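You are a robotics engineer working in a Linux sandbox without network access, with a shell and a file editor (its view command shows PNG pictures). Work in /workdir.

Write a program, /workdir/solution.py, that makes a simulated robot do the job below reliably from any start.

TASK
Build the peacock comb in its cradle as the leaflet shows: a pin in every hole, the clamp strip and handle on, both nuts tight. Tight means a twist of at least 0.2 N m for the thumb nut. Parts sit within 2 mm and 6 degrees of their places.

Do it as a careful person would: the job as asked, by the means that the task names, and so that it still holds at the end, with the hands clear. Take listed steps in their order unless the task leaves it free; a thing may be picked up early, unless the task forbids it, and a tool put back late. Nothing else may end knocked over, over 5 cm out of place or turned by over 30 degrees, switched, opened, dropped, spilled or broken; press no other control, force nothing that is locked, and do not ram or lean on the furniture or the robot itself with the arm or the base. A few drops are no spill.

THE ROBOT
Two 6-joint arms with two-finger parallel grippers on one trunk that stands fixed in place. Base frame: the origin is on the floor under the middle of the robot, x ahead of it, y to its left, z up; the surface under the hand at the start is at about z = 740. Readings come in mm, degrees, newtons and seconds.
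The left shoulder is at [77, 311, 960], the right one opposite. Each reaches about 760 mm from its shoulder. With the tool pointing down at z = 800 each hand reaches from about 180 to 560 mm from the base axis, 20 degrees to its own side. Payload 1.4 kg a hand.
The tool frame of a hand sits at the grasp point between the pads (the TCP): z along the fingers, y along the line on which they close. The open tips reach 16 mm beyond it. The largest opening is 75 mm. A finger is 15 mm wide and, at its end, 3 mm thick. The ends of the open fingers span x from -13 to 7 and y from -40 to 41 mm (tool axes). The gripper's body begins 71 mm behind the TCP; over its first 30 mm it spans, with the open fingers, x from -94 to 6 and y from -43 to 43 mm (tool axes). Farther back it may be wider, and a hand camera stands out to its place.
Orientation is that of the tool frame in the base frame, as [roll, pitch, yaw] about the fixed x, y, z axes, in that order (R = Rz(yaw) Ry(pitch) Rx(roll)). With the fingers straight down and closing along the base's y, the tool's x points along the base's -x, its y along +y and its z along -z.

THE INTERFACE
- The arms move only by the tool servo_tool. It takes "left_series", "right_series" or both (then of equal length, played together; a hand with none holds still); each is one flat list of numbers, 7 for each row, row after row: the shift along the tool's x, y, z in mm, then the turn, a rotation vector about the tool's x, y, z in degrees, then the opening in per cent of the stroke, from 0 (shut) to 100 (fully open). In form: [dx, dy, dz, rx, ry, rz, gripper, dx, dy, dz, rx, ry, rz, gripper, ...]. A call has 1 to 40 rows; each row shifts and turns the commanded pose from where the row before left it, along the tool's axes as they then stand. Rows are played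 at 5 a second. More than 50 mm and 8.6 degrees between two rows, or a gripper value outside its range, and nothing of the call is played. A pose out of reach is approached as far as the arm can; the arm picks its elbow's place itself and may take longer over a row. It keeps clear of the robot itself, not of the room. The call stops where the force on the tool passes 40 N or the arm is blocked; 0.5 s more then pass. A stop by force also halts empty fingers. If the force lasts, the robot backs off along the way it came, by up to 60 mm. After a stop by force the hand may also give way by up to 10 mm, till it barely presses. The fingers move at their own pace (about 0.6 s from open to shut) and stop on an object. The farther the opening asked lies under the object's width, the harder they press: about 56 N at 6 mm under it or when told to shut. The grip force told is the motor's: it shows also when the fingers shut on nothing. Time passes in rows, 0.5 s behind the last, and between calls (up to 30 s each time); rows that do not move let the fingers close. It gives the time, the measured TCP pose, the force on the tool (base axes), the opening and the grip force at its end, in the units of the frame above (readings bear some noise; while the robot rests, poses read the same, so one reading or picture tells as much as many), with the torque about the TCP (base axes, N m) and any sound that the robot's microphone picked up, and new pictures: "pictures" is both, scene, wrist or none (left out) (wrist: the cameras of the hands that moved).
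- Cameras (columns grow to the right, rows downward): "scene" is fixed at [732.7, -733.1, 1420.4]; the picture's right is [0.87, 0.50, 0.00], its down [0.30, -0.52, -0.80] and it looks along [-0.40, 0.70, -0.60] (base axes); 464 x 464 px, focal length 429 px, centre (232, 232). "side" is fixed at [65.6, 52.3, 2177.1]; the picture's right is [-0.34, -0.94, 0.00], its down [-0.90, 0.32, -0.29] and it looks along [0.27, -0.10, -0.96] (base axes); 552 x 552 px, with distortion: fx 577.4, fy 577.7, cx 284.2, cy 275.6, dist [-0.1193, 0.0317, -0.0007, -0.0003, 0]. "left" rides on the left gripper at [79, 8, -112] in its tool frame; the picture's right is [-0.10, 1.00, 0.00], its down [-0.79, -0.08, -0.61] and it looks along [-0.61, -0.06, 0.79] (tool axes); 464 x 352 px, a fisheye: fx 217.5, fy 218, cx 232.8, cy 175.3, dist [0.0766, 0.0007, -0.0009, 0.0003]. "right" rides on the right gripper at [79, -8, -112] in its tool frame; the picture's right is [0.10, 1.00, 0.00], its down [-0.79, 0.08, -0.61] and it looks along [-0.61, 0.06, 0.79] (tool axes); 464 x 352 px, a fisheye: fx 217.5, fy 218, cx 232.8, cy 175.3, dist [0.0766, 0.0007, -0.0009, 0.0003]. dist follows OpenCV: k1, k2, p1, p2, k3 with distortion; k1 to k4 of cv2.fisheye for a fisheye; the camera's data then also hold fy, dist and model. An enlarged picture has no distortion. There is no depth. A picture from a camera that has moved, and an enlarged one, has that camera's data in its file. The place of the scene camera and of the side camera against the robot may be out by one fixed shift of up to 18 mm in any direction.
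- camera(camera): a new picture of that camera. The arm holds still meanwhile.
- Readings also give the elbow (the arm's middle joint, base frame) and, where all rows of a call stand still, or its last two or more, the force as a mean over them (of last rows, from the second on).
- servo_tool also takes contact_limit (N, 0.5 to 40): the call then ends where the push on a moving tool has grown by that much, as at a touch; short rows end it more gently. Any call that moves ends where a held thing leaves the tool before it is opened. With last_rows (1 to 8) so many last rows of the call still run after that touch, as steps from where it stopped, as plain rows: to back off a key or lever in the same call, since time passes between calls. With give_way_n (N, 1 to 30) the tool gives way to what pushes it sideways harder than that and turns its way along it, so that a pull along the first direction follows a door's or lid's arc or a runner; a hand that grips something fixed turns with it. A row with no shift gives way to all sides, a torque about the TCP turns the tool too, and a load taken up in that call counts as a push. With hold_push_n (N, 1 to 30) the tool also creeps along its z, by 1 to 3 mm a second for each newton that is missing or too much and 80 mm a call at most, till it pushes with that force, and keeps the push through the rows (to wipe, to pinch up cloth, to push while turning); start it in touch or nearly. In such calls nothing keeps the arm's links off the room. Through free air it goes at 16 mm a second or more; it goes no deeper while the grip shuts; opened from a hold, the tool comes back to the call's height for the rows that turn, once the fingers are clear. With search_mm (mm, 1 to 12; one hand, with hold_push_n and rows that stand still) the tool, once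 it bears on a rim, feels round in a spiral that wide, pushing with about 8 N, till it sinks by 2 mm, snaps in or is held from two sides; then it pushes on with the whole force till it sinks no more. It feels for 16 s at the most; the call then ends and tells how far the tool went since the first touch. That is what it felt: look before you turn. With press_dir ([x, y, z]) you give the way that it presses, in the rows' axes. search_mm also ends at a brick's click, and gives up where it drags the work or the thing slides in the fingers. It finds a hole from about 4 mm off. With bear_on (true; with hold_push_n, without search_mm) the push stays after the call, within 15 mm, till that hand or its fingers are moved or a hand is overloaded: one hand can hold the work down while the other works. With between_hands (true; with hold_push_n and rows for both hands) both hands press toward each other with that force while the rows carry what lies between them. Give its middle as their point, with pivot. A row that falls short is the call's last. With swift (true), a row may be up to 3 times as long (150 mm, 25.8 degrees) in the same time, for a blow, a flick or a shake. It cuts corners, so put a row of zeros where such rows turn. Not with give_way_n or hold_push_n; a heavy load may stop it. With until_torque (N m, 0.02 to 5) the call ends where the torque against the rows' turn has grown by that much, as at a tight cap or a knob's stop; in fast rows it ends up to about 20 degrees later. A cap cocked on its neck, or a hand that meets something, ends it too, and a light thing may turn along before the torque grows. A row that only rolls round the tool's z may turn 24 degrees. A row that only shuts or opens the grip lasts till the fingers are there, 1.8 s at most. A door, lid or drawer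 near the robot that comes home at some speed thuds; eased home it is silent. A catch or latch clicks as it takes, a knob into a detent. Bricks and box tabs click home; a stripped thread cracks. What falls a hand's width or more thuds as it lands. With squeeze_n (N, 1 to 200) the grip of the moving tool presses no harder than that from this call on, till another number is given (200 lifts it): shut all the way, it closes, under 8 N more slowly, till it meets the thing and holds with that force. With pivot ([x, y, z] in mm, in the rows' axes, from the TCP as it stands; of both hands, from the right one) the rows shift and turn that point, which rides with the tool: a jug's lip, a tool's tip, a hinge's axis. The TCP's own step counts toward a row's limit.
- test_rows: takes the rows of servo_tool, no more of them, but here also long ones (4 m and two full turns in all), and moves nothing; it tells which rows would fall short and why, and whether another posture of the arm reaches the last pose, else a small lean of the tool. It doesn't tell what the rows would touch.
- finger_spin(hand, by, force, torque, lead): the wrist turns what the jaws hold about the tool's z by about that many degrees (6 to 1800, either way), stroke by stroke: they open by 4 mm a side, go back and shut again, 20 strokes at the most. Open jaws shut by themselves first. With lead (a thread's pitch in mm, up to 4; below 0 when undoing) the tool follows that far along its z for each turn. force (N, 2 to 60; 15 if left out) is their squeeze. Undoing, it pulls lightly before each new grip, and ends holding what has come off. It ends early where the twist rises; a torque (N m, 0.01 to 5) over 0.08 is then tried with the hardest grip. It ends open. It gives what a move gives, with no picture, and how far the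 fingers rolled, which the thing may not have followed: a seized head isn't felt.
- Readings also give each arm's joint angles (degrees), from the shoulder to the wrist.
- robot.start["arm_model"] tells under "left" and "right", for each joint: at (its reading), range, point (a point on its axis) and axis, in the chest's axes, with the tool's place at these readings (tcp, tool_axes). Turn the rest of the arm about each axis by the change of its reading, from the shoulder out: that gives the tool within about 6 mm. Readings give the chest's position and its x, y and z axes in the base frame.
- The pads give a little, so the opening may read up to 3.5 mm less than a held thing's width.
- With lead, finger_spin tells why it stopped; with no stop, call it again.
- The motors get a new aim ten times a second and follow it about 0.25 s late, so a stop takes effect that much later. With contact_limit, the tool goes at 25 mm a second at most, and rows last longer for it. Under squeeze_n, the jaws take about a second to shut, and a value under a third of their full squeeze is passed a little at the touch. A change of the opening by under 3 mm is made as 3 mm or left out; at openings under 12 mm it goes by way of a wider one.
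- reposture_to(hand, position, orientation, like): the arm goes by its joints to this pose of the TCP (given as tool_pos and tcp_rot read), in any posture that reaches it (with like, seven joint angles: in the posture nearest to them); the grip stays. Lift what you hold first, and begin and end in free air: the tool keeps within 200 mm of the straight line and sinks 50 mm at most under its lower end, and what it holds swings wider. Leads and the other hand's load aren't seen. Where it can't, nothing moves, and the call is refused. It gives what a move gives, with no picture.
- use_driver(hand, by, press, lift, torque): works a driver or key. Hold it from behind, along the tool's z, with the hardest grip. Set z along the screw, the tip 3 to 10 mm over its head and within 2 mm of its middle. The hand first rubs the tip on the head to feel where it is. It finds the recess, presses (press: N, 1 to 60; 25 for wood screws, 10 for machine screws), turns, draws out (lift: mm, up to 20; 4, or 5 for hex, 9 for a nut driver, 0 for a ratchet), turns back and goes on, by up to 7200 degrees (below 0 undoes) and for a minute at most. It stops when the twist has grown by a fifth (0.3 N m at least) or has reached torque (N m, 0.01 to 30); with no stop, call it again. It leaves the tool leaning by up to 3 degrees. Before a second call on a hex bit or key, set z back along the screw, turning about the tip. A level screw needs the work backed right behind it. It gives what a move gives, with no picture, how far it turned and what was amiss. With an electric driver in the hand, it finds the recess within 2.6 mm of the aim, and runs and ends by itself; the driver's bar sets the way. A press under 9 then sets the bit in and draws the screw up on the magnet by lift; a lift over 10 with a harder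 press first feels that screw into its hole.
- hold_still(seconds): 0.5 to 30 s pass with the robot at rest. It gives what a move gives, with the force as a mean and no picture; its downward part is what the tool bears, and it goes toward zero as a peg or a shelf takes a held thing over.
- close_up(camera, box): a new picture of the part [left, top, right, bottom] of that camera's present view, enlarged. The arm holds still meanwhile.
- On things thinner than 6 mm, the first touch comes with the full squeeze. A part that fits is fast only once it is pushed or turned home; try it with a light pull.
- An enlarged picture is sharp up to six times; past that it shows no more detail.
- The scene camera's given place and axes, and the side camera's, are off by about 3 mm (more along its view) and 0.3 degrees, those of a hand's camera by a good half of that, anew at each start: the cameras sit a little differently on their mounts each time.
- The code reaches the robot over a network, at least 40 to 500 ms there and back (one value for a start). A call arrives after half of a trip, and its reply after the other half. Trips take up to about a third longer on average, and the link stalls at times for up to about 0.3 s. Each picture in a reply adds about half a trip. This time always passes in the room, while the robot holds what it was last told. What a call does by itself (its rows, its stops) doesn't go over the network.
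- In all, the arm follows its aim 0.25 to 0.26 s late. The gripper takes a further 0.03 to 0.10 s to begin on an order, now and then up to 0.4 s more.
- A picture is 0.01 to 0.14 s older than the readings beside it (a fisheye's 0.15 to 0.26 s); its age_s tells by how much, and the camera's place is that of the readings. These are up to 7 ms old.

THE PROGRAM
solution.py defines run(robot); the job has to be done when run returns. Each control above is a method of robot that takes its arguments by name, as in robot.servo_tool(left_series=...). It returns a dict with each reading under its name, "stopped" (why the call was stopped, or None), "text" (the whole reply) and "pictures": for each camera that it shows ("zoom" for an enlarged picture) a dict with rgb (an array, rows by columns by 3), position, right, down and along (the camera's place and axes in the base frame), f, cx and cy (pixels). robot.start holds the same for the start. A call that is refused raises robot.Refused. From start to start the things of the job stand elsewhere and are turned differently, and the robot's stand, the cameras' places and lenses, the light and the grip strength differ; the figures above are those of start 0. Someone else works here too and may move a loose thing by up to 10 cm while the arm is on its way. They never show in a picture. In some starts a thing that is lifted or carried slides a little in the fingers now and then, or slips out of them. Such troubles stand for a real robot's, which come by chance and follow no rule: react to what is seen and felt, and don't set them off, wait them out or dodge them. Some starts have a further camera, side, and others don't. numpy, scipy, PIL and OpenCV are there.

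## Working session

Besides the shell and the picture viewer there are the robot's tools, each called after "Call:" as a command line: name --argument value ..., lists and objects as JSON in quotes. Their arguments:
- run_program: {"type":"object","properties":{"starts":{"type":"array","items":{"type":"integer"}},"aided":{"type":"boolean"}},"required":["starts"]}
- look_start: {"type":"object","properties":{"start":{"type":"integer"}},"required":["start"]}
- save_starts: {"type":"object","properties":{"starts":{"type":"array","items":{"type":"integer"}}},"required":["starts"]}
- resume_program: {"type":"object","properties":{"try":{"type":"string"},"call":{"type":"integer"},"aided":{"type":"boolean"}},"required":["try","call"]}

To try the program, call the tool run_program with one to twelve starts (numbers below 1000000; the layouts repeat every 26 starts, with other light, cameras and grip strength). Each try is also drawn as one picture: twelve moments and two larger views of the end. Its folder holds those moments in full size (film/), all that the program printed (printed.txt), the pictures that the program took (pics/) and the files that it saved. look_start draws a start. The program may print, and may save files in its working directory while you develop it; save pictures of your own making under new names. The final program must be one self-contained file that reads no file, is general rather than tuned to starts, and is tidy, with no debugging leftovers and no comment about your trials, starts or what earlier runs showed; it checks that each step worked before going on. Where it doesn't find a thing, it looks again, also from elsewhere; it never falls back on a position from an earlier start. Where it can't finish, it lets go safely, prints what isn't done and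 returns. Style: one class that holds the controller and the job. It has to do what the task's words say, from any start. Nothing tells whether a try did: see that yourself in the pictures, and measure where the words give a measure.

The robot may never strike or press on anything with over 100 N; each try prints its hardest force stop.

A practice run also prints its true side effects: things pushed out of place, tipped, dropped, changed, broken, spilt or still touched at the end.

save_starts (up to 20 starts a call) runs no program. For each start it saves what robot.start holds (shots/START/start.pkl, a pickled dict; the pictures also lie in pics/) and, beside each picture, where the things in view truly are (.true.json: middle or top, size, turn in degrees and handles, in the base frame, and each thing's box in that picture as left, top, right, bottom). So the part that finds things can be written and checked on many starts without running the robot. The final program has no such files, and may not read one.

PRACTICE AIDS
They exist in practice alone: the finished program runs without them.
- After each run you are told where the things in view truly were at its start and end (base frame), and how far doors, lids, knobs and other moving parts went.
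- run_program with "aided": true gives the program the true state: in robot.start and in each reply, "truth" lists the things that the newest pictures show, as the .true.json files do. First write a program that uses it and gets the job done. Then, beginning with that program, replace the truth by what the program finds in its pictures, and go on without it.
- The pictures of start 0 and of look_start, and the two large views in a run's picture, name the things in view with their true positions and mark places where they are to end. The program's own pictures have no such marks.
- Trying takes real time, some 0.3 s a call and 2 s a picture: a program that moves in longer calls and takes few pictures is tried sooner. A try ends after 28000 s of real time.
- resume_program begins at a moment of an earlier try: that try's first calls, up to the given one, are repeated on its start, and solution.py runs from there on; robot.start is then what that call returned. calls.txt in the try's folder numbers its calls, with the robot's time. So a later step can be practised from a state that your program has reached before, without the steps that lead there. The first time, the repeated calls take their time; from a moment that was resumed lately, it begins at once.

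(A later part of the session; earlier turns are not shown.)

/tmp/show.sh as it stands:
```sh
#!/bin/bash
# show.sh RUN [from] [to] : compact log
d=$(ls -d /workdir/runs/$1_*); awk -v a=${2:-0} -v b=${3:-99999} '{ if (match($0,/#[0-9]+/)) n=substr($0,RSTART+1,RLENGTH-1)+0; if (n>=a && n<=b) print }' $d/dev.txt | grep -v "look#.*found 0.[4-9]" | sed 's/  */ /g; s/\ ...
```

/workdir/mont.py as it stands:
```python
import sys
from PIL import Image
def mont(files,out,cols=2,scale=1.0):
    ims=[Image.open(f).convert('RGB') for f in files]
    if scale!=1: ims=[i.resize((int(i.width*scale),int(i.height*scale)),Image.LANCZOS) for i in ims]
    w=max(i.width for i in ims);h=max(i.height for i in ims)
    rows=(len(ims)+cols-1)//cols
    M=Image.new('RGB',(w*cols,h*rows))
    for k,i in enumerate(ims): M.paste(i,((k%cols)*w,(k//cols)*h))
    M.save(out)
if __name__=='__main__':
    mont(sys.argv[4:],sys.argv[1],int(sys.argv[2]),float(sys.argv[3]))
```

```bash
cd /workdir; sed -n 1,270p src/f_job.py
```

```text
    # ------------------------------------------------------------ planning

    def room(self, hand, T, gap, *left_out):
        """How far the hand and its load stay from everything else at this pose."""
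        scene = self.scene(hand.load, *left_out)
        least = clearance(hand_shape(round(gap)), T, scene)
        return clearance(hand.load.kind.body, T @ hand.grip, scene, least) if hand.load else least

    def apart(self, hand, q, other_q):
        """The distance between the two arms."""
        return cdist(skeleton(hand.chain, q), skeleton(self.other(hand).chain, other_q)).min()

    def strain(self, hand, T):
        """A cost that grows toward the ends of the arm's reach and where something has gone wrong."""
        q = self.solve(hand, T, 4)
        if q is None:
            return np.inf
        spare = np.minimum(q - hand.chain.limits[:, 0], hand.chain.limits[:, 1] - q)
        costs = np.r_[max(0, 75 - q[2]) / 15, np.maximum(0, 20 - spare) / 10, (q[4] - 90) / 50, q[5] / 90]
        return costs @ costs + sum(2 * np.exp(-np.sum((q - bad) ** 2) / 20 ** 2) for bad in hand.troubles)

    def way_off(self, hand, thing, P, hold):
        """The room on the freest way off from a hold, and that way: upward, or backward from under something."""
        T, best = P @ hold, (-np.inf, None)
        for back in (0, 2):
            out = unit(way_out(T) - back * unit(T[:3, 2] * (1, 1, 0)))
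            room = min(self.room(hand, frame(out * way) @ T, thing.kind.opening, thing) for way in (0, 20, 40))
            if lies_low(P):
                room = min(room, 3 + clearance(thing.kind.body, frame(out * 30) @ P, [(COMB, np.eye(4))]))
            best = max(best, (room, out), key=lambda pair: pair[0])
            if room > 0.5 or not lies_low(P):
                break
        return best

    def easiest(self, hand, thing, choices, hold, most):
        """Of some (cost, pose) pairs for a thing, the one where the hand holds it best, with the whole cost."""
        corners, rated = hand_shape(thing.kind.opening).points, []
        for cost, P in choices:
            points = at(P @ hold, corners)
            if cost < most and (P @ hold)[2, 2] < -0.15 and (points[:, 2] - ground(points) > 0.15 * (14 - corners[:, 2])).all():
                rated.append((cost + self.strain(hand, frame(way_out(P @ hold) * 35) @ P @ hold), P))
        best = (most, None)
        for cost, P in sorted(rated, key=lambda pair: pair[0]):
            if cost >= best[0]:
                break
            room = self.way_off(hand, thing, P, hold)[0]
            cost += (max(0, 4 - room) / 3) ** 2
            if room > 0.5 and cost < best[0] and self.solve(hand, P @ hold, 4) is not None:
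                best = (cost, P)
        return best

    def plan(self, thing, pose, grips, goals, most=30.0):
        """The hand and the hold that take a thing from a pose to one of the (cost, pose) goals most easily."""
        best = SimpleNamespace(cost=most, hand=None)
        starts = [(0, pose @ frame(R=R)) for R in thing.kind.turns]
        for (cost, hold), hand in product(sorted(grips, key=lambda pair: pair[0]), self.hands):
            first, start = self.easiest(hand, thing, starts, hold, best.cost - cost)
            if start is not None:
                last, goal = self.easiest(hand, thing, goals, hold, best.cost - cost - first)
                if goal is not None:
                    best = SimpleNamespace(cost=cost + first + last, hand=hand, hold=hold, start=start, goal=goal)
        return best if best.hand else None

    def plan_direct(self, thing, pose, goal):
        return self.plan(thing, pose, thing.kind.grips, [(0, goal @ frame(R=R)) for R in thing.kind.turns])

    def free_places(self, thing, goal, lays, onward=True):
        """Poses in which a thing may be let go over the board, each with a cost for the way on from there."""
        kind, places = thing.kind, []
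        for (x, y), lay in product(LAY_BYS, lays):
            place = np.array([x, y, BOARD_TOP])
            rest = lying(kind, lay, place)
            if clearance(kind.body, rest, [(COMB, np.eye(4))] + self.scenery(thing)[1:]) < 19:
                continue
            way = self.plan_direct(thing, rest, goal) if onward else SimpleNamespace(cost=(y / 200) ** 2)
            if way:
                places += [(way.cost + (tilt / 12) ** 2, lying(kind, lay @ R @ spin(Y * tilt), place + Z))
                           for R in kind.turns[::2 if kind.round else 1] for tilt in kind.leeway]
        return places

    def plan_detour(self, thing, goal, most):
        """A way to lay a thing down anew, where it cannot well go to its goal as it lies."""
        kind = thing.kind
        for rank, lays in enumerate(kind.lays):
            way = self.plan(thing, thing.pose, kind.spare_grips, self.free_places(thing, goal, lays, not rank), most - 30 * bool(rank))
            if way:
                return way
        return None

    def travel(self, hand, goal, gap=None, picture=False):
        """Takes the tool to a pose by the lowest way that keeps clear of everything."""
        last = self.solve(hand, goal)
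        if last is None:
            raise Unfinished('a place is out of reach')
        ends = [(hand.q, self.pose(hand)), (last, goal)]
        best = (-np.inf, None)
        for k in range(12):
            level = min(T[2, 3] for _, T in ends) + 20 * k
            up, down = ([q] + (self.line(hand, frame(Z * (level - T[2, 3])) @ T, start=q) if level > T[2, 3] + 1 else []) for q, T in ends)
            over = swing(up[-1], down[-1], 3.0 * max(0, k - 5))
            room = min(min(self.room(hand, true_pose(hand, q, hand.slack)[0], max(hand.gap, gap or 0)),
                           8 + trunk_room(hand.chain, q)) for q in over)
            if room > best[0]:
                best = (room, up[1:] + over + down[-2::-1])
            if room > 12:
                break
        log('   travel room %.1f' % best[0])
        other = self.other(hand)
        if min(self.apart(hand, q, other.q) for q in best[1]) < min(130, self.apart(hand, hand.q, other.q) - 5):
            self.park(other)
        if not self.play(hand, best[1], gap, picture):
            raise Unfinished(f'the {hand.name} arm was stopped on its way')

    # ------------------------------------------------------------ getting ready

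    def park(self, hand):
        self.travel(hand, hand.to_kit @ frame((290, 440 * hand.side, 1000), lean(10 * hand.side, 15)))

    def calibrate(self, hand):
        """Finds the hand against the kit, and its camera against its fingers."""
        for point, pitch in (((-130, 120 * hand.side, 940), 15), ((-150, 30 * hand.side, 880), 5)):
            self.travel(hand, frame(point, lean(self.heading(hand, point), pitch)), STROKE, True)
        if not self.look(hand).sure:
            raise Unfinished(f'the {hand.name} camera does not show the kit')
        views = [self.zoom(hand, at(self.pose(hand), [(7, y, 16), (-15, y, 0), (7, y, -10)])) for y in (hand.gap / 2, -hand.gap / 2)]
        T = self.pose(hand)
        for view in views:
            view.pose, view.hidden, view.faith = T @ hand.eye, [], 75
        fingers = shape(finger_solids(hand.gap, (FINGER_END, FINGER_ROOT)))
        seen = fit(views, fingers, T, spread(2, 0.17), views[0].pose[:3, 3], self.scene(), 5, (36, 12, 4))
        log('fingers', between(np.eye(4), inv(T) @ seen.pose, np.zeros(3)), seen.found)
        hand.eye = inv(seen.pose) @ T @ hand.eye
        hand.error[30:36] += between(np.eye(4), inv(T) @ seen.pose, np.zeros(3))
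        hand.view = None

    def stand_by(self, hand, point):
        """Puts a free hand where its camera sees the point from its own side, clear of the other arm."""
        for distance, heading in product((350, 400, 450), (45, 60, 75)):
            R = lean(-heading * hand.side, 38)
            T = frame(point - R @ (hand.eye[:3, 3] + distance * unit(np.array([-0.4, 0, 1]))), R)
            q = self.solve(hand, T)
            if q is not None and self.apart(hand, q, self.other(hand).q) > 145:
                if np.linalg.norm(self.pose(hand)[:3, 3] - T[:3, 3]) > 70:
                    self.travel(hand, T, STROKE, True)
                return

    # ------------------------------------------------------------ finding the parts

    def close_views(self, hands, points):
        views = [view for view in (self.zoom(hand, points) for hand in hands) if view]
        for view in views:
            view.faith = 25
        return views

    def measure(self, hands, thing, cov, pivot=None):
        """Finds a thing anew near the place where it should be; tells whether it shows there."""
        kind, scene = thing.kind, self.scene(thing)
        views = self.close_views(hands, at(thing.pose, kind.body.marks))
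        seen = fit_part(views, kind, thing.pose, cov, scene, pivot)
        if seen.merit < WELL_SEEN and thing.loose:
            wide = cov + spread((3, 3, 3 if len(views) > 1 else 0.3), 3) + spread(0, 5 if kind.round else (0, 7, 0), thing.pose[:3, :3])
            other = fit_part(views, kind, thing.pose, wide, scene, pivot, (70, 30, 10, 4))
            log('   wide', other.pose[:3, 3], 'merit %.2f for %.2f' % (other.merit, seen.merit))
            seen = other if other.merit > 1.25 * seen.merit else seen
        log('   measure', kind.name, seen.pose[:3, 3], seen.pose[:3, 2], 'moved', between(thing.pose, seen.pose, thing.pose[:3, 3]), 'found %.2f n %d' % (seen.found, seen.count), len(views), 'merit %.2f' % seen.merit)
        snap(kind.name, views, [(kind.body, seen.pose), (KIT, np.eye(4))], self.scenery(thing))
        if seen.found > BARELY_SEEN:
            thing.pose = seen.pose
        return seen.found > BARELY_SEEN

    def confirm(self, hands, thing, cov):
        if not self.measure(hands, thing, cov):
            thing.last, thing.pose = thing.pose, None
            raise Unfinished(f'the {thing.kind.name} is not where it was')

    def examine(self, thing, poses):
        """Takes a thing as found if it shows in about one of these poses, which lie close together."""
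        kind = thing.kind
        poses = [T @ frame(Y * shift) for T in poses for shift in kind.shifts]
        views = self.close_views(self.hands, np.concatenate([at(T, kind.body.points) for T in poses]))
        seen = fit_any(views, kind, poses, self.scene())
        log('   examine', kind.name, poses[0][:3, 3], '->', seen.pose[:3, 3], seen.pose[:3, 2], 'merit %.2f found %.2f n %d' % (seen.merit, seen.found, seen.count))
        snap(kind.name, views, [(kind.body, seen.pose)], self.scene())
        if seen.merit > WELL_SEEN and seen.count > 25:
            thing.pose = seen.pose
        return thing.pose is not None

    def survey(self, wanted, goal, first):
        """Finds all parts that lie loose, going from one lookout to the next till the wanted one is found."""
        for thing in self.things:
            if thing.loose and thing.pose is not None and lies_low(thing.pose):
                thing.last, thing.pose = thing.pose, None
        for (x, y, z), heading, pitch in LOOKOUTS[first:] + LOOKOUTS[:first]:
            for hand in self.hands:
                self.travel(hand, frame((x, y * hand.side, z), lean(heading * hand.side, pitch)), STROKE)
            views = [self.look(hand) for hand in self.hands]
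            for thing in self.things:
                if thing.pose is None and thing.last is not None:
                    self.examine(thing, [thing.last])
            if wanted.pose is None and wanted.last is not None:
                self.examine(wanted, [goal])
            for thing in self.things:
                if thing.pose is None:
                    places = [spot for view in views for spot in spots(view, self.scene(), thing.kind, 6 if thing.kind.round else 2)]
                    any(self.examine(thing, rest_poses(thing.kind, spot)) for spot in distinct(places))
            if wanted.pose is not None:
                return
        raise Unfinished(f'the {wanted.kind.name} is nowhere to be seen')

    # ------------------------------------------------------------ taking and placing

    def watch_load(self, hand):
        """Measures, with both hands' cameras, how the load sits between the fingers."""
        self.look(hand)
        T = self.pose(hand)
        if not self.measure([hand, self.other(hand)], hand.load, spread((1.5, 0.7, 1.5), (1.5, 3, 1.5), T[:3, :3]), at(T, PAD)):
            self.carry(hand)
            raise Unfinished(f'the {hand.load.kind.name} does not show in the fingers')
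        hand.grip = inv(self.pose(hand)) @ hand.load.pose
        log('   grip', hand.grip[:3, 3], hand.grip[:3, 2])

    def hover(self, hand, entry, height):
        """The pose from which the shoulder alone sinks the tool by this height to the entry pose."""
        q = self.posture(hand, entry)[0]
        J = true_pose(hand, q, hand.slack)[1]
        q = q + np.eye(6)[1] * height / J[2, 1]
        return true_pose(hand, q, hand.slack)[0], J[:, 1]

    def sink(self, hand, depth):
        J = true_pose(hand, hand.q, hand.slack)[1]
        count = int(depth / 3) + 1
        self.play(hand, [hand.q - np.eye(6)[1] * depth / J[2, 1] * (k + 1) / count for k in range(count)], picture=True, free=False)

    def rise(self, hand, height, picture=False):
        self.play(hand, self.line(hand, frame(Z * height) @ self.pose(hand), 8), picture=picture, free=False)

    def close_on(self, hand, G, width):
        """Brings the open jaws exactly to a pose and shuts them; tells whether they hold something of this width."""
        weigh = demands(G, at(G, PAD), 1.2, 1.2, 2)
        for allowed in (2, 3, 4):
            if self.trim(hand, G, weigh) < allowed:
                self.play(hand, gap=0)
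                return -4 < hand.gap - width < 2.5
            self.play(hand, self.line(hand, frame(way_out(G) * 8) @ G))
            self.play(hand, self.line(hand, G, 4))
        return False

    def take(self, thing, way):
        hand, kind = way.hand, thing.kind
        thing.pose = way.start
        out, racked = self.way_off(hand, thing, thing.pose, way.hold)[1], not lies_low(thing.pose)
        self.travel(hand, frame(out * 40) @ thing.pose @ way.hold, kind.opening, True)
        self.confirm([hand], thing, self.doubt(hand) + (spread((1, 1, 0.3), 0.3) if racked else spread((1.5, 1.5, 0.5), 1.5)))
        self.play(hand, self.line(hand, frame(out * 16) @ thing.pose @ way.hold), picture=True)
        self.confirm([hand], thing, spread((0.7, 0.7, 0.4), 0.4))
        G = thing.pose @ way.hold
        self.play(hand, self.line(hand, frame(out) @ G, 5))
        thing.last = thing.pose
        if not self.close_on(hand, G, kind.width):
            thing.pose = None
            self.back_off(hand, kind.opening)
            raise Unfinished(f'the fingers missed the {kind.name}')
        self.look(hand)
        hand.load, hand.grip = thing, inv(self.pose(hand)) @ thing.pose
        log('   grip', hand.grip[:3, 3], hand.grip[:3, 2])
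        self.play(hand, self.line(hand, frame(Z * (kind.entry + 14 - thing.pose[2, 3]) if racked else out * 28) @ self.pose(hand), 8), free=False)

    def line_up(self, hand, entry):
        """Brings the load just over its entry pose, so that sinking takes it there."""
```

```bash
cd /workdir; sed -n 271,520p src/f_job.py; cat dev_hooks.py
```

```text
        for _ in range(6):
            G, slide = self.hover(hand, entry @ inv(hand.grip), 6)
            leads = at(G @ hand.grip, hand.load.kind.leads)
            weigh = demands(G, leads, 0.8, 2.5, 2.5, slide[:3] + np.cross(slide[3:] * DEG, leads.mean(0) - G[:3, 3]))
            miss = np.linalg.norm(weigh @ between(self.pose(hand), G, G[:3, 3]))
            log('   miss', miss)
            if miss < 1.4:
                return
            before = hand.q
            self.trim(hand, G, weigh)
            if hand.q is before:
                return
            self.watch_load(hand)

    def offset(self, thing, goal):
        """How far a thing's leading points lie beside and above those of its goal, and its tilt against it."""
        goal = max((goal @ frame(R=R) for R in thing.kind.turns), key=lambda T: T[:3, 0] @ thing.pose[:3, 0])
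        off = at(thing.pose, thing.kind.leads) - at(goal, thing.kind.leads)
        return np.linalg.norm(off[:, :2], axis=1).max(), off[:, 2].max(), np.arccos(min(1, thing.pose[2, 2])) / DEG

    def sits(self, thing, goal):
        beside, above, tilt = self.offset(thing, goal)
        log('   sits', beside, above, tilt)
        return beside < 3 and abs(above) < 2 and tilt < 5

    def insert(self, hand, goal):
        """Starts the load into its hole or onto its studs, and lowers it home."""
        thing = hand.load
        entry = frame(Z * (thing.kind.entry - goal[2, 3])) @ goal
        self.travel(hand, frame(Z * 15) @ entry @ inv(hand.grip), picture=True)
        self.stand_by(self.other(hand), np.r_[goal[:2, 3], 835])
        for _ in range(4):
            self.watch_load(hand)
            self.line_up(hand, entry)
            self.sink(hand, thing.pose[2, 3] - entry[2, 3] + min(8, entry[2, 3] - goal[2, 3] - 1))
            self.watch_load(hand)
            beside, above, _ = self.offset(thing, entry)
            log('   entered', beside, above)
            if beside < 2.5 and above < -2.5:
                self.play(hand, self.line(hand, goal @ inv(hand.grip), 4), picture=True, free=False)
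                self.watch_load(hand)
                if self.offset(thing, goal)[1] < max(4, 0.4 * (entry[2, 3] - goal[2, 3])):
                    return
            self.rise(hand, entry[2, 3] + 14 - at(thing.pose, thing.kind.leads * (1, 1, 0))[:, 2].min(), True)
        raise Unfinished(f'the {thing.kind.name} does not go in')

    def back_off(self, hand, gap):
        self.play(hand, gap=gap)
        T = self.pose(hand)
        self.play(hand, self.line(hand, frame(way_out(T) * 40) @ T), picture=True)

    def let_go(self, hand):
        thing, hand.load = hand.load, None
        self.back_off(hand, thing.kind.opening)

    def lay_down(self, hand, place):
        """Lets the load go just over the board; it is then to be found anew."""
        thing = hand.load
        self.travel(hand, frame(Z * 20) @ place @ inv(hand.grip), picture=True)
        with suppress(Unfinished):
            self.watch_load(hand)
        G = place @ inv(hand.grip)
        self.play(hand, self.line(hand, frame(Z * 3) @ G, 5))
        self.sink(hand, max(1, at(thing.pose, thing.kind.body.points)[:, 2].min() - BOARD_TOP))
        self.let_go(hand)
        thing.last, thing.pose = None, None

    def recover(self, goal):
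        """Frees both hands after a mishap."""
        for hand in self.hands:
            if hand.load:
                thing = hand.load
                self.rise(hand, np.clip(thing.kind.entry + 14 - thing.pose[2, 3], 5, 70))
                places = self.free_places(thing, goal, [lay for lays in thing.kind.lays for lay in lays], False)
                place = self.easiest(hand, thing, places, inv(hand.grip), 60.0)[1]
                if place is None:
                    self.let_go(hand)
                    thing.pose = None
                else:
                    self.lay_down(hand, place)
            elif hand.gap < 1:
                self.back_off(hand, PINS.opening)

    def mount(self, thing, goal):
        """Puts a part in its place, with fresh tries after a mishap."""
        reason, lookout = f'the {thing.kind.name} does not stay in its place', 0
        for _ in range(8):
            if thing.pose is None:
                self.survey(thing, goal, lookout)
            if self.sits(thing, goal):
                thing.loose = False
                dump(self)
                return
            way = direct = self.plan_direct(thing, thing.pose, goal)
            if direct is None or direct.cost > 5:
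                way = self.plan_detour(thing, goal, direct.cost - 3 if direct else 60) or direct
            if way is None:
                reason, lookout = f'the {thing.kind.name} lies where no hand can take it', (lookout + 1) % len(LOOKOUTS)
                thing.last, thing.pose = None, None
                continue
            log('PLAN', thing.kind.name, 'direct' if way is direct else 'DETOUR', way.hand.name, way.cost, (way.start @ way.hold)[:3, 2], (way.goal @ way.hold)[:3, 2], way.goal[:3, 3])
            try:
                self.take(thing, way)
                if way is direct:
                    self.insert(way.hand, way.goal)
                    self.let_go(way.hand)
                    self.confirm(self.hands, thing, spread((1, 1, 2), 1))
                else:
                    self.lay_down(way.hand, way.goal)
            except Unfinished as mishap:
                reason = mishap
                log('MISHAP', mishap)
                way.hand.troubles.append(way.hand.q)
                self.recover(goal)
        raise Unfinished(reason)

    # ------------------------------------------------------------ turning the nuts

    def sweep(self, hand, nut):
        """The widest run of holds round a nut, in the order of tightening."""
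        place = frame(nut.pose[:3, 3])
        middle, best = self.heading(hand, nut.pose[:3, 3]), (-20.0, None)
        for pitch in range(16, 47, 6):
            holds = [grip(Z * 9, PAD, middle - k * NUT_STEP, pitch) for k in range(-13, 14)]
            costs = np.array([self.strain(hand, place @ hold) + 100 * (self.room(hand, place @ hold, NUT_CLEAR, nut) < 1.5) for hold in holds])
            for count in range(18, 6, -1):
                for k in range(len(holds) - count + 1):
                    score = count * NUT_STEP / 20 - costs[k:k + count].max() - ((pitch - 20) / 12) ** 2
                    if score > best[0]:
                        best = (score, holds[k:k + count])
        if best[1] is None:
            raise Unfinished('no hand can turn the thumb nut')
        log('SWEEP', hand.name, best[0], len(best[1]), best[1][0][:3, 2])
        return best[1]

    def through(self, hand, poses):
        path = [hand.q]
        for T in poses:
            path.append(self.posture(hand, T, path[-1])[0])
        return path[1:]

    def stroke(self, hand, nut, holds, most, twist):
        """Turns a nut by one grip, feeling the twist on the way; tells whether it has taken the given one."""
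        if not self.close_on(hand, frame(nut.pose[:3, 3]) @ holds[0], NUTS.width):
            self.back_off(hand, NUT_CLEAR)
            raise Unfinished('the fingers do not get hold of the thumb nut')
        start, running = self.pose(hand), nut.pose[2, 3] > NUT_SEAT + 1.2
        axis, count, pace = at(start, PAD), min(len(holds) - 1, int(most / NUT_STEP) + 1), 9 if running else 1
        step = -NUT_STEP * np.array([0, 0, 2 * THREAD_PITCH / 360, 0, 0, 1])
        poses = [nudge(step * (k + 1), axis) @ start for k in range(count)]
        felt = [0.0]
        for k in range(0, count, pace):
            ran = self.play(hand, self.through(hand, poses[k:k + pace]), free=False)
            moment = self.reply[hand.name + '_moment'][2]
            if running or not nut.idle:
                nut.idle.append(moment)
            felt.append((felt[-1] + 2 * (moment - np.median(nut.idle))) / 3)
            if not ran or felt[-1] > twist or sum(t > twist * 0.6 for t in felt) > 7:
                break
        by = -between(start, self.pose(hand), axis)[5]
        log('STROKE', hand.name[0], round(by), np.array(felt[1:]), 'z %.2f' % nut.pose[2, 3])
        self.play(hand, gap=NUT_CLEAR)
        nut.pose = frame(-Z * by / 360 * THREAD_PITCH) @ nut.pose
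        place = frame(nut.pose[:3, 3])
        self.play(hand, self.through(hand, [place @ hold for hold in holds[max(0, round(by / NUT_STEP) - 1)::-1]]), picture=True)
        return max(felt) > 0.85 * twist

    def screw(self, hand, nut, height, twist):
        """Turns a nut down to a height, or till it takes a twist above that of running free; tells whether it does."""
        holds = self.sweep(hand, nut)
        G = frame(nut.pose[:3, 3]) @ holds[0]
        self.travel(hand, frame(Z * 25) @ G, NUT_CLEAR, True)
        self.play(hand, self.line(hand, G, 5), picture=True)
        for _ in range(60):
            reckoned = nut.pose = frame((0, STUD_Y * hand.side, nut.pose[2, 3]))
            self.measure([hand], nut, spread((0.5, 0.5, 0.4), 0.5))
            nut.pose = frame(reckoned[:3, 3] + (nut.pose - reckoned)[:3, 3] * (1, 1, 0.35))
            left = (nut.pose[2, 3] - height) / THREAD_PITCH * 360
            if left < 20 or self.stroke(hand, nut, holds, left, twist):
                self.back_off(hand, NUT_CLEAR)
                return left >= 20
        self.back_off(hand, NUT_CLEAR)
        raise Unfinished('a thumb nut does not run down its stud')

    def tighten(self, hand, nut):
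        if not self.screw(hand, nut, NUT_SEAT - 3, TIGHT):
            raise Unfinished('a thumb nut does not get tight')
        if nut.pose[2, 3] > NUT_SEAT + 2:
            raise Unfinished('a thumb nut binds above its seat')

    # ------------------------------------------------------------ the job

    def nearest(self, kind, goal):
        loose = [t for t in self.things if t.kind is kind and t.loose]
        return min(loose, key=lambda t: np.inf if t.pose is None else abs(t.pose[1, 3] - goal[1, 3]))

    def get_ready(self):
        for hand in self.hands:
            self.park(hand)
        if not any(self.find_kit(name) for name in ('scene', 'side', 'scene') if name in self.robot.start['pictures']):
            raise Unfinished('the kit is nowhere to be seen')
        for hand in self.hands:
            self.calibrate(hand)
            self.stand_by(hand, Z * HANDLE_SEAT)

    def put_pins(self):
        for hole in NEAR_ROW + FAR_ROW:
            goal = frame((*hole, BAR_TOP))
            self.mount(self.nearest(PINS, goal), goal)

    def put_strip(self):
        self.mount(self.nearest(STRIPS, np.eye(4)), frame(Z * STRIP_SEAT))

    def put_handle(self):
        self.mount(self.nearest(HANDLES, np.eye(4)), frame(Z * HANDLE_SEAT))

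    def put_nuts(self):
        """The strip rocks on the outer pins, so the first nut waits just over its seat till the second bears."""
        for hand, height in zip(self.hands, (NUT_SEAT + 0.6, NUT_SEAT - 2)):
            goal = frame((0, STUD_Y * hand.side, THREAD_TOP))
            hand.nut = self.nearest(NUTS, goal)
            self.mount(hand.nut, goal)
            self.screw(hand, hand.nut, height, SNUG)

    def tighten_nuts(self):
        for hand in (*self.hands, self.hands[0]):
            self.tighten(hand, hand.nut)

    def build(self):
        steps = [('finding the kit', self.get_ready), ('the pins', self.put_pins), ('the clamp strip', self.put_strip),
                 ('the handle', self.put_handle), ('the thumb nuts', self.put_nuts), ('tightening the nuts', self.tighten_nuts)]
        try:
            while steps:
                steps[0][1]()
                steps.pop(0)
                dump(self)
            print('The comb is built and both nuts are tight.')
        except (Unfinished, self.robot.Refused) as reason:
            print(f'Not done: {", ".join(name for name, _ in steps)} ({reason}).')
        with suppress(Unfinished, self.robot.Refused):
            self.recover(np.eye(4))
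        for hand in self.hands:
            with suppress(Unfinished, self.robot.Refused):
                self.park(hand)


def run(robot):
    CombBuilder(robot).build()


# ================= dev hooks
import pickle,time,traceback
np.set_printoptions(precision=2,suppress=True,linewidth=220)
_T0=time.time();_LOG=open('dev.txt','w');_DATA=[]
def log(*a): print(*a,file=_LOG,flush=True)
def _draw(view,things,others=(),s=2,sp=3.0):
    im=cv2.resize(view.rgb.astype(np.uint8),None,fx=s,fy=s,interpolation=cv2.INTER_CUBIC)
    for i,(b,T) in enumerate(things):
        l=outline(view,b,T,[*others,*[t for j,t in enumerate(things) if j!=i],*getattr(view,'hidden',())],sp)
        for u,sg in zip(project(view,l.points),l.sign):
            cv2.circle(im,tuple(int(round(x)) for x in ((u+.5)*s-.5)*4),3,(0,255,0) if sg else (0,255,255),-1,cv2.LINE_AA,2)
    return im
_N=[0]
def snap(tag,views,things,others=(),s=1.25):
    if not views: return
    ims=[_draw(v,things,others,s=s,sp=5.0) for v in views];h=max(i.shape[0] for i in ims)
    im=np.concatenate([np.pad(i,((0,h-i.shape[0]),(0,0),(0,0))) for i in ims],1)
    _N[0]+=1;cv2.imwrite('v%03d_%s.jpg'%(_N[0],tag.replace(' ','_')),im[:,:,::-1]);log('   snap',_N[0],tag)
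_TRUTH=[];_LAST={};_NAMES=('comb pin','clamp strip','comb handle','thumb nut')
class _Counter:
    def __init__(s,r): s._r=r;s.n=0
    def __getattr__(s,k):
        v=getattr(s._r,k)
        if k in('start','Refused') or not callable(v): return v
        def f(*a,**kw):
            s.n+=1;r=v(*a,**kw)
            extra=[l for l in r.get('text','').split('\n') if l and not l.startswith(('time_s','left_','right_','chest','left joints','right joints','stops so far'))]
            if r.get('stopped') or (extra and k not in('camera','close_up')): log('  !! call',s.n,k,r.get('stopped'),extra)
            for t in (r.get('truth') or {}).get('things',[]) if isinstance(r.get('truth'),dict) else r.get('truth') or []:
                if t['name'] in _TRUTH and k!='close_up': log('      TRUE',t['name'],t['centre'],t['yaw'],t['tilt'],t['foot_top_z'],{k:v for k,v in t.items() if k not in('name','centre','yaw','tilt','foot_top_z','size','box')})
            tr=r.get('truth')
            if tr and k!='close_up':
                tr=tr.get('things',[]) if isinstance(tr,dict) else tr;_DATA.append(dict(kind='truth',n=s.n,things=tr))
                for t in tr:
                    old=_LAST.get(t['name'],[])
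                    if t['name'] in _NAMES and old and min(np.linalg.norm(np.array(t['centre'])-o) for o in old)>12 and t['centre'][2]<785: log('      MOVED',t['name'],t['centre'],t['yaw'],t['tilt'])
                    _LAST.setdefault(t['name'],[]).append(np.array(t['centre']))
            return r
        return f
_play=CombBuilder.play
def _p(self,hand,path=(),*a,**k):
    q0=hand.q;T0=self.pose(hand);want=true_pose(hand,path[-1],hand.slack)[0] if len(path) else T0
    r=_play(self,hand,path,*a,**k);T=self.pose(hand);n=hand.name
    log('#%d'%self.robot.n,n[0],'t%.0f'%self.reply['time_s'],'rows',len(path),'at',T[:3,3].round(1),'err',between(want,T,want[:3,3]).round(1),'dq',(path[-1]-q0).round(1) if len(path) else '','F',self.reply[n+'_ft_force'],self.reply[n+'_moment'],'gap',hand.gap,self.reply[n+'_grasp_force'])
    _DATA.append(dict(kind='play',h=n,q0=q0,path=np.array(path),q=hand.q,cmd=inverse(hand.chain,hand.aim,hand.q)[0],free=k.get('free',True),tau=torques(hand.chain,hand.q),drag=hand.drag.copy(),n=self.robot.n))
    return r
CombBuilder.play=_p
_pv=CombBuilder.place_view
def _v(self,hand,picture,*a,**k):
    v=_pv(self,hand,picture,*a,**k);v.n=self.robot.n;v.hand=hand.name;return v
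CombBuilder.place_view=_v
_fit=fit
_BODIES=dict(KIT=KIT,PIN=PIN,STRIP=STRIP,HANDLE=HANDLE,NUT=NUT,DESK=DESK)
def _name(b): return next((k for k,v in _BODIES.items() if v is b),None)
def fit(views,body,T,cov,pivot=None,others=(),*a,**k):
    r=_fit(views,body,T,cov,pivot,others,*a,**k)
    if _name(body) not in (None,'KIT'):
        _DATA.append(dict(kind='fit',body=_name(body),T=T,cov=cov,pivot=pivot,others=[(_name(b),P) for b,P in others],pose=r.pose,found=r.found,snap=_N[0]+1,
            views=[dict(n=getattr(v,'n',None),hand=getattr(v,'hand',None),pose=v.pose,hidden=[(abs(b.solids[0].points[:,1]).min()*2,P) for b,P in v.hidden]) for v in views]))
    return r
def dump(b):
    hs=[SimpleNamespace(**{**vars(h),'view':None,'load':None if h.load is None else [t is h.load for t in b.things].index(True),'nut':None if h.nut is None else [t is h.nut for t in b.things].index(True)}) for h in b.hands]
    pickle.dump((hs,[{**vars(t),'kind':t.kind.name} for t in b.things]),open('state_%d.pkl'%b.robot.n,'wb'));log('STATE',b.robot.n,'cpu %.0f real %.0f'%(time.process_time(),time.time()-_T0))
def restore(robot,path,start=0):
    b=CombBuilder(SimpleNamespace(start=pickle.load(open('/workdir/shots/%d/start.pkl'%start,'rb'))));b.robot=robot
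    if path:
        b.hands,ts=pickle.load(open('/workdir/'+path,'rb'));K={k.name:k for k in (PINS,STRIPS,HANDLES,NUTS)}
        b.things=[SimpleNamespace(**{**t,'kind':K[t['kind']]}) for t in ts]
        for h in b.hands: h.load=None if h.load is None else b.things[h.load];h.nut=None if h.nut is None else b.things[h.nut]
    return b
_run=run
def run(robot):
    try: _run(_Counter(robot))
    except Exception: log(traceback.format_exc());print(traceback.format_exc()[-800:])
    pickle.dump(_DATA,open('log.pkl','wb'))
```

```bash
cd /workdir; grep -nE "PLAN|MISHAP|INJECT|STATE" runs/033_start27/dev.txt | cut -c1-200; cat sum.sh show.sh
```

```text
34:PLAN pin direct left 0.882800299515976 [ 0.57 -0.15 -0.81] [ 0.51 -0.29 -0.81] [-11.   77.  808.8]
54:INJECT [-110.78   19.66  804.54]
57:MISHAP the pin slipped out of the fingers
120:PLAN pin DETOUR right 9.100726812699275 [ 0.06 -0.21 -0.97] [-0.   -0.16 -0.99] [-105.   -185.97  759.99]
211:PLAN pin direct right 5.044776574035966 [-0.03 -0.31 -0.95] [ 0.65  0.65 -0.41] [-11.   77.  808.8]
286:STATE 146 cpu 60 real 225
288:PLAN pin direct left 0.9440629496337687 [ 0.57 -0.15 -0.81] [ 0.51 -0.29 -0.81] [-11.   33.  808.8]
309:INJECT [-120.33   -0.5   805.7 ]
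312:MISHAP the pin slipped out of the fingers
381:PLAN pin direct left 5.242472711070763 [ 0.45  0.32 -0.84] [ 0.53 -0.53 -0.67] [-11.   33.  808.8]
389:MISHAP the pin is not where it was
416:PLAN pin direct left 7.255379537205625 [ 0.27  0.2  -0.94] [ 0.75 -0.43 -0.5 ] [-11.   33.  808.8]
424:MISHAP the pin is not where it was
451:PLAN pin direct left 7.678161211406423 [ 0.47  0.31 -0.83] [ 0.53 -0.53 -0.67] [-11.   33.  808.8]
459:MISHAP the pin is not where it was
486:PLAN pin DETOUR right 5.800682018608725 [ 0.29  0.2  -0.94] [ 0.35  0.2  -0.91] [-99.83   2.98 759.99]
521:MISHAP the fingers missed the pin
592:PLAN pin direct right 2.8076793254210495 [ 0.   -0.58 -0.82] [ 0.64  0.37 -0.67] [-11.   33.  808.8]
612:MISHAP the fingers missed the pin
614:PLAN pin direct right 0.8915870907066328 [ 0.57  0.15 -0.81] [ 0.51  0.29 -0.81] [-11.  -11.  808.8]
634:MISHAP the right arm was stopped on its way
771:PLAN pin direct right 1.9644973892677926 [-0.1   0.49 -0.86] [ 0.64  0.37 -0.67] [-11.  -11.  808.8]
779:MISHAP the pin is not where it was
806:PLAN pin direct right 2.4790021325906633 [ 0.1   0.49 -0.87] [ 0.64  0.37 -0.67] [-11.  -11.  808.8]
814:MISHAP the pin is not where it was
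858:PLAN pin direct right 4.410915767096319 [-0.12  0.55 -0.83] [ 0.64  0.37 -0.67] [-11.  -11.  808.8]
876:MISHAP the fingers missed the pin
920:PLAN pin direct right 3.8160771385154906 [ 0.24  0.38 -0.89] [ 0.75  0.43 -0.5 ] [-11.  -11.  808.8]
939:MISHAP the fingers missed the pin
983:PLAN pin direct right 5.921278596852185 [ 0.   -0.57 -0.82] [ 0.75  0.43 -0.5 ] [-11.  -11.  808.8]
1005:MISHAP the fingers missed the pin
1007:PLAN pin direct right 1.0261694994435153 [ 0.57  0.15 -0.81] [ 0.42  0.42 -0.81] [-11.  -55.  808.8]
1027:INJECT [-111.63 -360.32  804.58]
1030:MISHAP the pin slipped out of the fingers
1168:PLAN pin direct right 5.224533954972966 [-0.11  0.54 -0.84] [ 0.64  0.37 -0.67] [-11.  -55.  808.8]
1187:MISHAP the fingers missed the pin
1231:PLAN pin direct right 5.6822563154235235 [-0.04  0.22 -0.97] [ 0.79  0.46 -0.41] [-11.  -55.  808.8]
1239:MISHAP the pin is not where it was
1266:PLAN pin direct right 4.97783797770925 [ 0.21  0.19 -0.96] [ 0.79  0.46 -0.41] [-11.  -55.  808.8]
1274:MISHAP the pin is not where it was
1311:PLAN pin direct right 3.9142198597685423 [ 0.02  0.51 -0.86] [ 0.7   0.4  -0.59] [-11.  -55.  808.8]
1336:MISHAP the fingers missed the pin
1363:PLAN pin DETOUR right 6.648604053155287 [-0.   -0.08 -1.  ] [ 0.    0.1  -0.99] [-105.   -185.97  759.99]
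1381:MISHAP the fingers missed the pin
#!/bin/bash
for d in /workdir/runs/$1_*; do echo "== $(basename $d) $(tail -1 $d/printed.txt | cut -c1-150) | $(grep STATE $d/dev.txt | tail -1)"; grep -E "MISHAP|DETOUR|!!|Traceback|Error" $d/dev.txt | sed 's/  */ /g' | cut -c1-150 | head -${2:-8}; done
#!/bin/bash
# show.sh RUN [from] [to] : compact log
d=/workdir/runs/$1; awk -v a=${2:-0} -v b=${3:-99999} '{ if (match($0,/#[0-9]+/)) n=substr($0,RSTART+1,RLENGTH-1)+0; if (n>=a && n<=b) print }' $d/dev.txt | grep -v "look#.*found 0.[4-9]" | sed 's/  */ /g; s/\[ /[/g; s/ \]/]/g; s/ rows / r/' | cut -c1-200
```

```bash
cd /workdir; sed -n '500,521p;590,640p' runs/033_start27/dev.txt | grep -v "look#" | sed 's/  */ /g; s/\[ /[/g; s/ \]/]/g' | cut -c1-230
```

```text
#243 r t443 rows 4 at [-61.8 -9.5 777.] err [-0.6 0.2 3.8 0.1 0. 0.1] dq [0.3 9.6 -14.6 11.7 3.3 11.3] F [-4.3, -4.3, 0.5] [0.02, -0.02, 0.02] gap 26.2 0.0
#244 r t445 rows 1 at [-62.5 -10.3 775.5] err [-1.2 -0.8 3.2 -0.2 0.3 0.1] dq [0. 0.6 0. -0.5 0. -0.4] F [-1.2, -0.8, 2.8] [0.05, -0.11, -0.03] gap 26.2 0.1
#245 r t446 rows 1 at [-62.5 -10.3 775.4] err [-1.2 -0.8 3.1 -0.2 0.2 -0.] dq [0. 0.4 0. -0.6 0. 0.] F [-1.4, -1.9, 2.3] [0.11, -0.18, -0.02] gap 26.2 0.1
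#246 r t448 rows 1 at [-62.5 -10.3 775.3] err [-1.1 -0.8 3. -0.1 0.2 0.] dq [0. 0.3 0. -0.6 0. 0.] F [-2.3, -1.3, 4.7] [0.12, -0.18, -0.02] gap 26.2 0.0
#247 r t449 rows 1 at [-62.5 -10.2 775.3] err [-1.1 -0.8 3. -0.2 0.2 0.] dq [0. 0.3 0. -0.6 0. 0.] F [-2.5, -2.2, 2.5] [0.15, -0.2, -0.02] gap 26.2 0.1
 MOVED comb pin [478.0, -52.0, 759.0] -132.0 90
#248 r t450 rows 1 at [-61. -8.1 780.4] err [0.3 0.3 0.3 0.1 0.1 -0.] dq [0.1 -0.1 -1. 0.8 0.1 0.7] F [-3.6, -3.1, -0.3] [0.03, 0.0, 0.01] gap 26.2 0.1
#249 r t452 rows 3 at [-61.4 -8.9 776.1] err [-0.2 0.8 3.9 0.1 0. -0.] dq [-0.1 0. 1.8 -1.9 0.1 -0.1] F [1.6, 2.6, 3.0] [0.05, -0.18, 0.0] gap 26.2 0.0
#250 r t454 rows 1 at [-61.8 -8.9 776.] err [0. 1.1 3.4 0.4 0.1 0.2] dq [0. 0.4 0. 0. 0.4 0.8] F [-2.4, -1.4, 2.8] [0.11, -0.09, 0.02] gap 26.2 0.1
#251 r t455 rows 2 at [-61.6 -9.4 775.8] err [-0.3 0.1 3.5 0. 0.1 -0.] dq [0. 0.4 0. -0.5 0. -1.1] F [-4.6, -3.4, 2.3] [-0.02, -0.22, -0.03] gap 26.3 0.2
#252 r t457 rows 1 at [-61.6 -9.4 776.2] err [-0.5 0.2 3.9 0.1 0.2 0.1] dq [0. 0.4 0. -0.4 0.3 0.4] F [-3.7, -2.5, 2.4] [0.11, -0.08, 0.04] gap 26.2 0.1
#253 r t458 rows 1 at [-62.6 -9.9 776.] err [-1.3 -1.5 -4.1 -0.3 0.4 0.2] dq [0.1 -0.7 0.4 -0.2 0. 0.2] F [4.1, 2.8, -0.5] [-0.03, 0.04, 0.04] gap 26.2 0.0
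#254 r t460 rows 2 at [-62.9 -10.1 774.9] err [-1.8 -0.3 2.6 -0.3 0.4 0.3] dq [-0.1 -0. 0.8 -1.3 0. 0.1] F [0.4, 1.0, 3.2] [0.12, -0.28, 0.05] gap 26.2 0.1
#255 r t461 rows 1 at [-62.9 -10. 774.6] err [-1.7 -0.4 2.4 0. 0.4 0.2] dq [0. 0.3 0. -0.6 0.3 0.2] F [1.0, 0.6, 3.2] [0.28, -0.29, 0.07] gap 26.0 0.1
#256 r t463 rows 1 at [-62.9 -10.1 774.6] err [-1.7 -0.4 2.4 -0. 0.5 0.1] dq [0. 0.3 0. -0.6 0.2 0.] F [-6.1, -3.3, 3.2] [0.2, -0.22, 0.02] gap 26.0 0.1
#257 r t464 rows 1 at [-62.8 -10.3 774.7] err [-1.6 -0.7 2.4 -0. 0.4 0.1] dq [0. 0.3 0. -0.6 0.3 0.3] F [0.6, -0.3, 4.4] [0.2, -0.2, 0.04] gap 26.0 0.1
 MOVED comb pin [489.0, -43.0, 759.0] 36.0 90
#258 r t465 rows 0 at [-61.3 -9.3 774.1] err [1.6 1. -0.5 0.3 -0.4 0.1] dq F [1.1, -0.2, 3.8] [0.08, -0.06, 0.03] gap 0.0 40.4
#259 r t466 rows 0 at [-62.4 -10.2 774.1] err [-1.1 -0.9 -0. -0.2 0.2 -0.4] dq F [-0.1, 1.3, 3.8] [0.15, -0.14, 0.07] gap 25.9 0.0
#260 r t469 rows 3 at [-66.4 -5.7 801.9] err [-3.2 -2.2 -11.5 -0.7 1. 0.] dq [0.6 -0.4 -8.4 8.8 0. 0.6] F [-1.4, -0.7, -1.2] [-0.02, 0.05, 0.06] gap 26.0 0.0
MISHAP the fingers missed the pin
 snap 86 pin
 sits 489.74324075539545 -17.219418300329608 83.31787590830918
PLAN pin direct right 2.8076793254210495 [0. -0.58 -0.82] [0.64 0.37 -0.67] [-11. 33. 808.8]
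 travel room 20.0
#295 r t518 rows 35 at [-236. -338.7 797.8] err [-1.4 -0.4 -1.9 0.2 0.6 -0.2] dq [-15.7 12.2 38.8 -30.7 26.9 -114.5] F [0.1, 1.7, 0.7] [0.03, 0.03, -0.03] gap 25.8 0.1
 wide [-235.1 -355.55 747.02] merit 0.26 for 0.21
 measure pin [-235.21 -353.43 747.46] [0. 0.99 0.11] moved [0.09 0.25 0.06 -0.29 0.25 -2.23] found 0.21 n 216 1 merit 0.21
 snap 87 pin
#297 r t520 rows 2 at [-232.7 -338.2 775.1] err [1.8 -0.2 -0.6 0.2 -0.1 -0.] dq [-0. 6.4 -1.6 -3.7 0.1 2.5] F [-1.1, -0.2, 0.6] [0.0, 0.04, 0.01] gap 25.8 0.2
 measure pin [-235.06 -353. 747.47] [0.01 0.99 0.11] moved [0.15 0.43 0.01 -0.05 0.04 -0.34] found 0.28 n 220 1 merit 0.28
 snap 88 pin
#299 r t522 rows 3 at [-233.7 -337.2 760.8] err [0.9 0.5 0.1 0.2 -0.4 0.] dq [0.4 3.7 -0.2 -2.9 0.1 0.8] F [-1.9, -1.7, 1.4] [-0.02, 0.04, 0.04] gap 25.8 0.0
#300 r t524 rows 1 at [-233.8 -337.4 760.5] err [0.8 0.2 0.7 0. 0. 0.3] dq [0. 0.3 0. 0. 0. -0.2] F [-0.5, -0.3, 0.8] [-0.04, -0.01, -0.01] gap 25.8 0.1
#301 r t525 rows 1 at [-234.8 -338.3 759.9] err [-0.2 -0.6 0.1 -0. -0.1 -0.3] dq [-0.2 0. 0. 0. -0.3 0.3] F [0.9, 0.5, -0.4] [-0.04, 0.01, 0.03] gap 25.8 0.1
#302 r t527 rows 0 at [-234.9 -338.3 759.8] err [-0. 0. -0.1 0. -0.2 -0.2] dq F [0.3, 0.4, 0.3] [-0.04, 0.04, 0.02] gap 0.0 41.9
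#303 r t528 rows 0 at [-235.1 -338.6 759.8] err [-0.2 -0.3 -0.1 0. 0. -0.1] dq F [-0.4, 0.2, 0.1] [-0.01, 0.0, 0.02] gap 26.0 0.0
#304 r t530 rows 3 at [-231.7 -338.8 800.7] err [2.3 -0.2 1. 0.1 -0.4 0.] dq [-0.1 -9.4 -0.3 9.6 0. -0.1] F [-0.9, 0.6, -0.3] [0.01, -0.02, 0.01] gap 26.0 0.0
MISHAP the fingers missed the pin
 sits 191.52545522723605 -1.7999999999999545 0.0
PLAN pin direct right 0.8915870907066328 [0.57 0.15 -0.81] [0.51 0.29 -0.81] [-11. -11. 808.8]
 travel room 16.2
#305 r t537 rows 21 at [14.2 -200. 863.4] err [-0.1 1.6 -1.7 -0. -0.1 0.2] dq [-8.7 4. -39.1 -14.7 -36.5 63.4] F [-3.0, -0.5, 1.0] [-0.03, 0.02, -0.02] gap 26.0 0.0
 measure pin [20.57 -199.85 806.92] [0. 0. 1.] moved [0.57 0.15 -0.08 -0.02 0.06 0.] found 0.48 n 150 1 merit 0.48
 snap 89 pin
#307 r t539 rows 2 at [14.5 -203.9 841.] err [-0.4 -2.6 0. -0. -0.1 -0.3] dq [-0.2 2.3 1.9 -4.1 0. 0.1] F [1.1, 0.4, 0.3] [-0.02, 0.02, -0.02] gap 26.0 0.1
 measure pin [20.7 -199.52 806.91] [0. 0. 1.] moved [0.13 0.34 -0. -0.1 0.14 0.] found 0.42 n 155 1 merit 0.42
 snap 90 pin
#309 r t542 rows 4 at [15.3 -201.4 826.2] err [0.1 -0.4 0.2 0. 0. -0.] dq [0.4 1.9 0.6 -2.3 0.1 0.1] F [0.5, -0.1, 1.0] [-0.02, 0.03, 0.0] gap 26.0 0.1
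#310 r t543 rows 0 at [15.2 -201.3 826.1] err [-0. 0.1 -0.1 0. -0.1 -0.1] dq F [-0.1, -0.2, 0.6] [-0.03, 0.02, -0.01] gap 10.4 54.4
 grip [6.94 0.18 18.32] [-0.59 0. -0.81]
#312 r t546 rows 9 at [14.9 -201.2 889.9] err [-0.9 -0.2 -1.8 -0.1 0.4 -0.] dq [-0. -6.1 -6.8 12.9 -0. -0.] F [1.0, -0.3, -1.8] [0.01, -0.05, 0.04] gap 10.4 53.9
 travel room 20.0
 !! call 313 servo_tool None ['right hand out of reach, approached as far as the arm can: row 13 (row 13: the arm would meet the other arm; short by 8.0 mm and 0.0 degrees)']
#313 r t550 rows 19 at [-95.2 -26.3 905.5] err [9.6 -4.9 80.6 0.2 0. 0.4] dq [30.5 -0.7 17.1 -14.2 17.1 25.4] F [4.8, 3.2, -0.7] [0.0, 0.01, 0.08] gap 10.4 53.7
MISHAP the right arm was stopped on its way
#315 r t552 rows 1 at [-96.3 -27.1 906.2] err [-1.1 -0.8 -4.3 -0.2 0.4 0.] dq [-0. -0.3 -0.7 1.1 -0. -0.] F [0.2, -0.4, -1.1] [0.05, -0.02, 0.0] gap 10.4 54.2
 travel room 20.0
 travel room 20.0
#316 l t560 rows 23 at [-222. 458.8 1000.1] err [0.5 -1.1 0.1 -0.3 0. -0.2] dq [-70.6 -20.5 6.9 5.4 -11.7 -69.7] F [2.0, 0.7, 0.8] [0.0, 0.02, 0.04] gap 75.0 0.1
 MOVED comb pin [422.0, -39.0, 784.0] 19.0 70
```

```bash
cd /workdir; grep -n "MOVED" runs/033_start27/dev.txt | cut -c1-90 | head -30; python3 mont.py tmp/m.jpg 3 0.6 runs/033_start27/v087_pin.jpg runs/033_start27/v088_pin.jpg $(ls runs/033_start27/v07[3-6]_pin.jpg); sed -n '486,500p' runs/033_start27/dev.txt | grep -v "look#" | sed 's/  */ /g' | cut -c1-200
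```

```text
2:      MOVED thumb nut [495.0, -203.0, 760.0] -40.0 0
52:      MOVED comb pin [400.0, 1.0, 784.0] -89.0 1
55:      MOVED comb pin [471.0, -86.0, 759.0] -162.0 90
146:      MOVED comb pin [470.0, -85.0, 783.0] -163.0 90
149:      MOVED comb pin [407.0, -223.0, 778.0] 179.0 86
157:      MOVED comb pin [407.0, -224.0, 762.0] 179.0 86
310:      MOVED comb pin [470.0, -38.0, 779.0] -121.0 136
505:      MOVED comb pin [478.0, -52.0, 759.0] -132.0 90
516:      MOVED comb pin [489.0, -43.0, 759.0] 36.0 90
639:      MOVED comb pin [422.0, -39.0, 784.0] 19.0 70
648:      MOVED comb pin [421.0, -38.0, 767.0] 18.0 71
1028:      MOVED comb pin [493.0, -405.0, 759.0] -105.0 90
PLAN pin DETOUR right 5.800682018608725 [ 0.29 0.2 -0.94] [ 0.35 0.2 -0.91] [-99.83 2.98 759.99]
 travel room 20.0
#239 r t438 rows 16 at [-61.7 -13.1 812.1] err [ 1.1 0.7 0.7 0.1 -0.1 0.1] dq [ 38. 27.2 1.2 -29.1 8.2 19.5] F [-0.1, 0.4, 1.8] [-0.04, 0.06, 0.04] gap 26.2 0.0
 wide [-51.03 -9.53 758.21] merit 0.27 for 0.06
 measure pin [-51.03 -9.53 758.21] [-0.91 -0.26 0.31] moved [ 1.93 -2.18 -0.85 -8.33 5.69 -19.54] found 0.27 n 104 1 merit 0.27
 snap 70 pin
#241 r t441 rows 5 at [-61.3 -10.5 789.7] err [-0.4 0.5 1.5 -0.2 0.2 -0. ] dq [ 1.5 13. -19.5 17.6 9. 19.4] F [-4.6, -3.1, 0.5] [0.04, -0.03, 0.03] gap 26.2 0.0
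 wide [-52.11 -11.02 757.8 ] merit 0.18 for 0.05
 measure pin [-52.11 -11.02 757.8 ] [-0.93 -0.06 0.37] moved [ -1.08 -1.48 -0.41 -4.54 2.65 -11.2 ] found 0.18 n 98 1 merit 0.18
 snap 71 pin
#243 r t443 rows 4 at [-61.8 -9.5 777. ] err [-0.6 0.2 3.8 0.1 0. 0.1] dq [ 0.3 9.6 -14.6 11.7 3.3 11.3] F [-4.3, -4.3, 0.5] [0.02, -0.02, 0.02] gap 26.2 0.0
```

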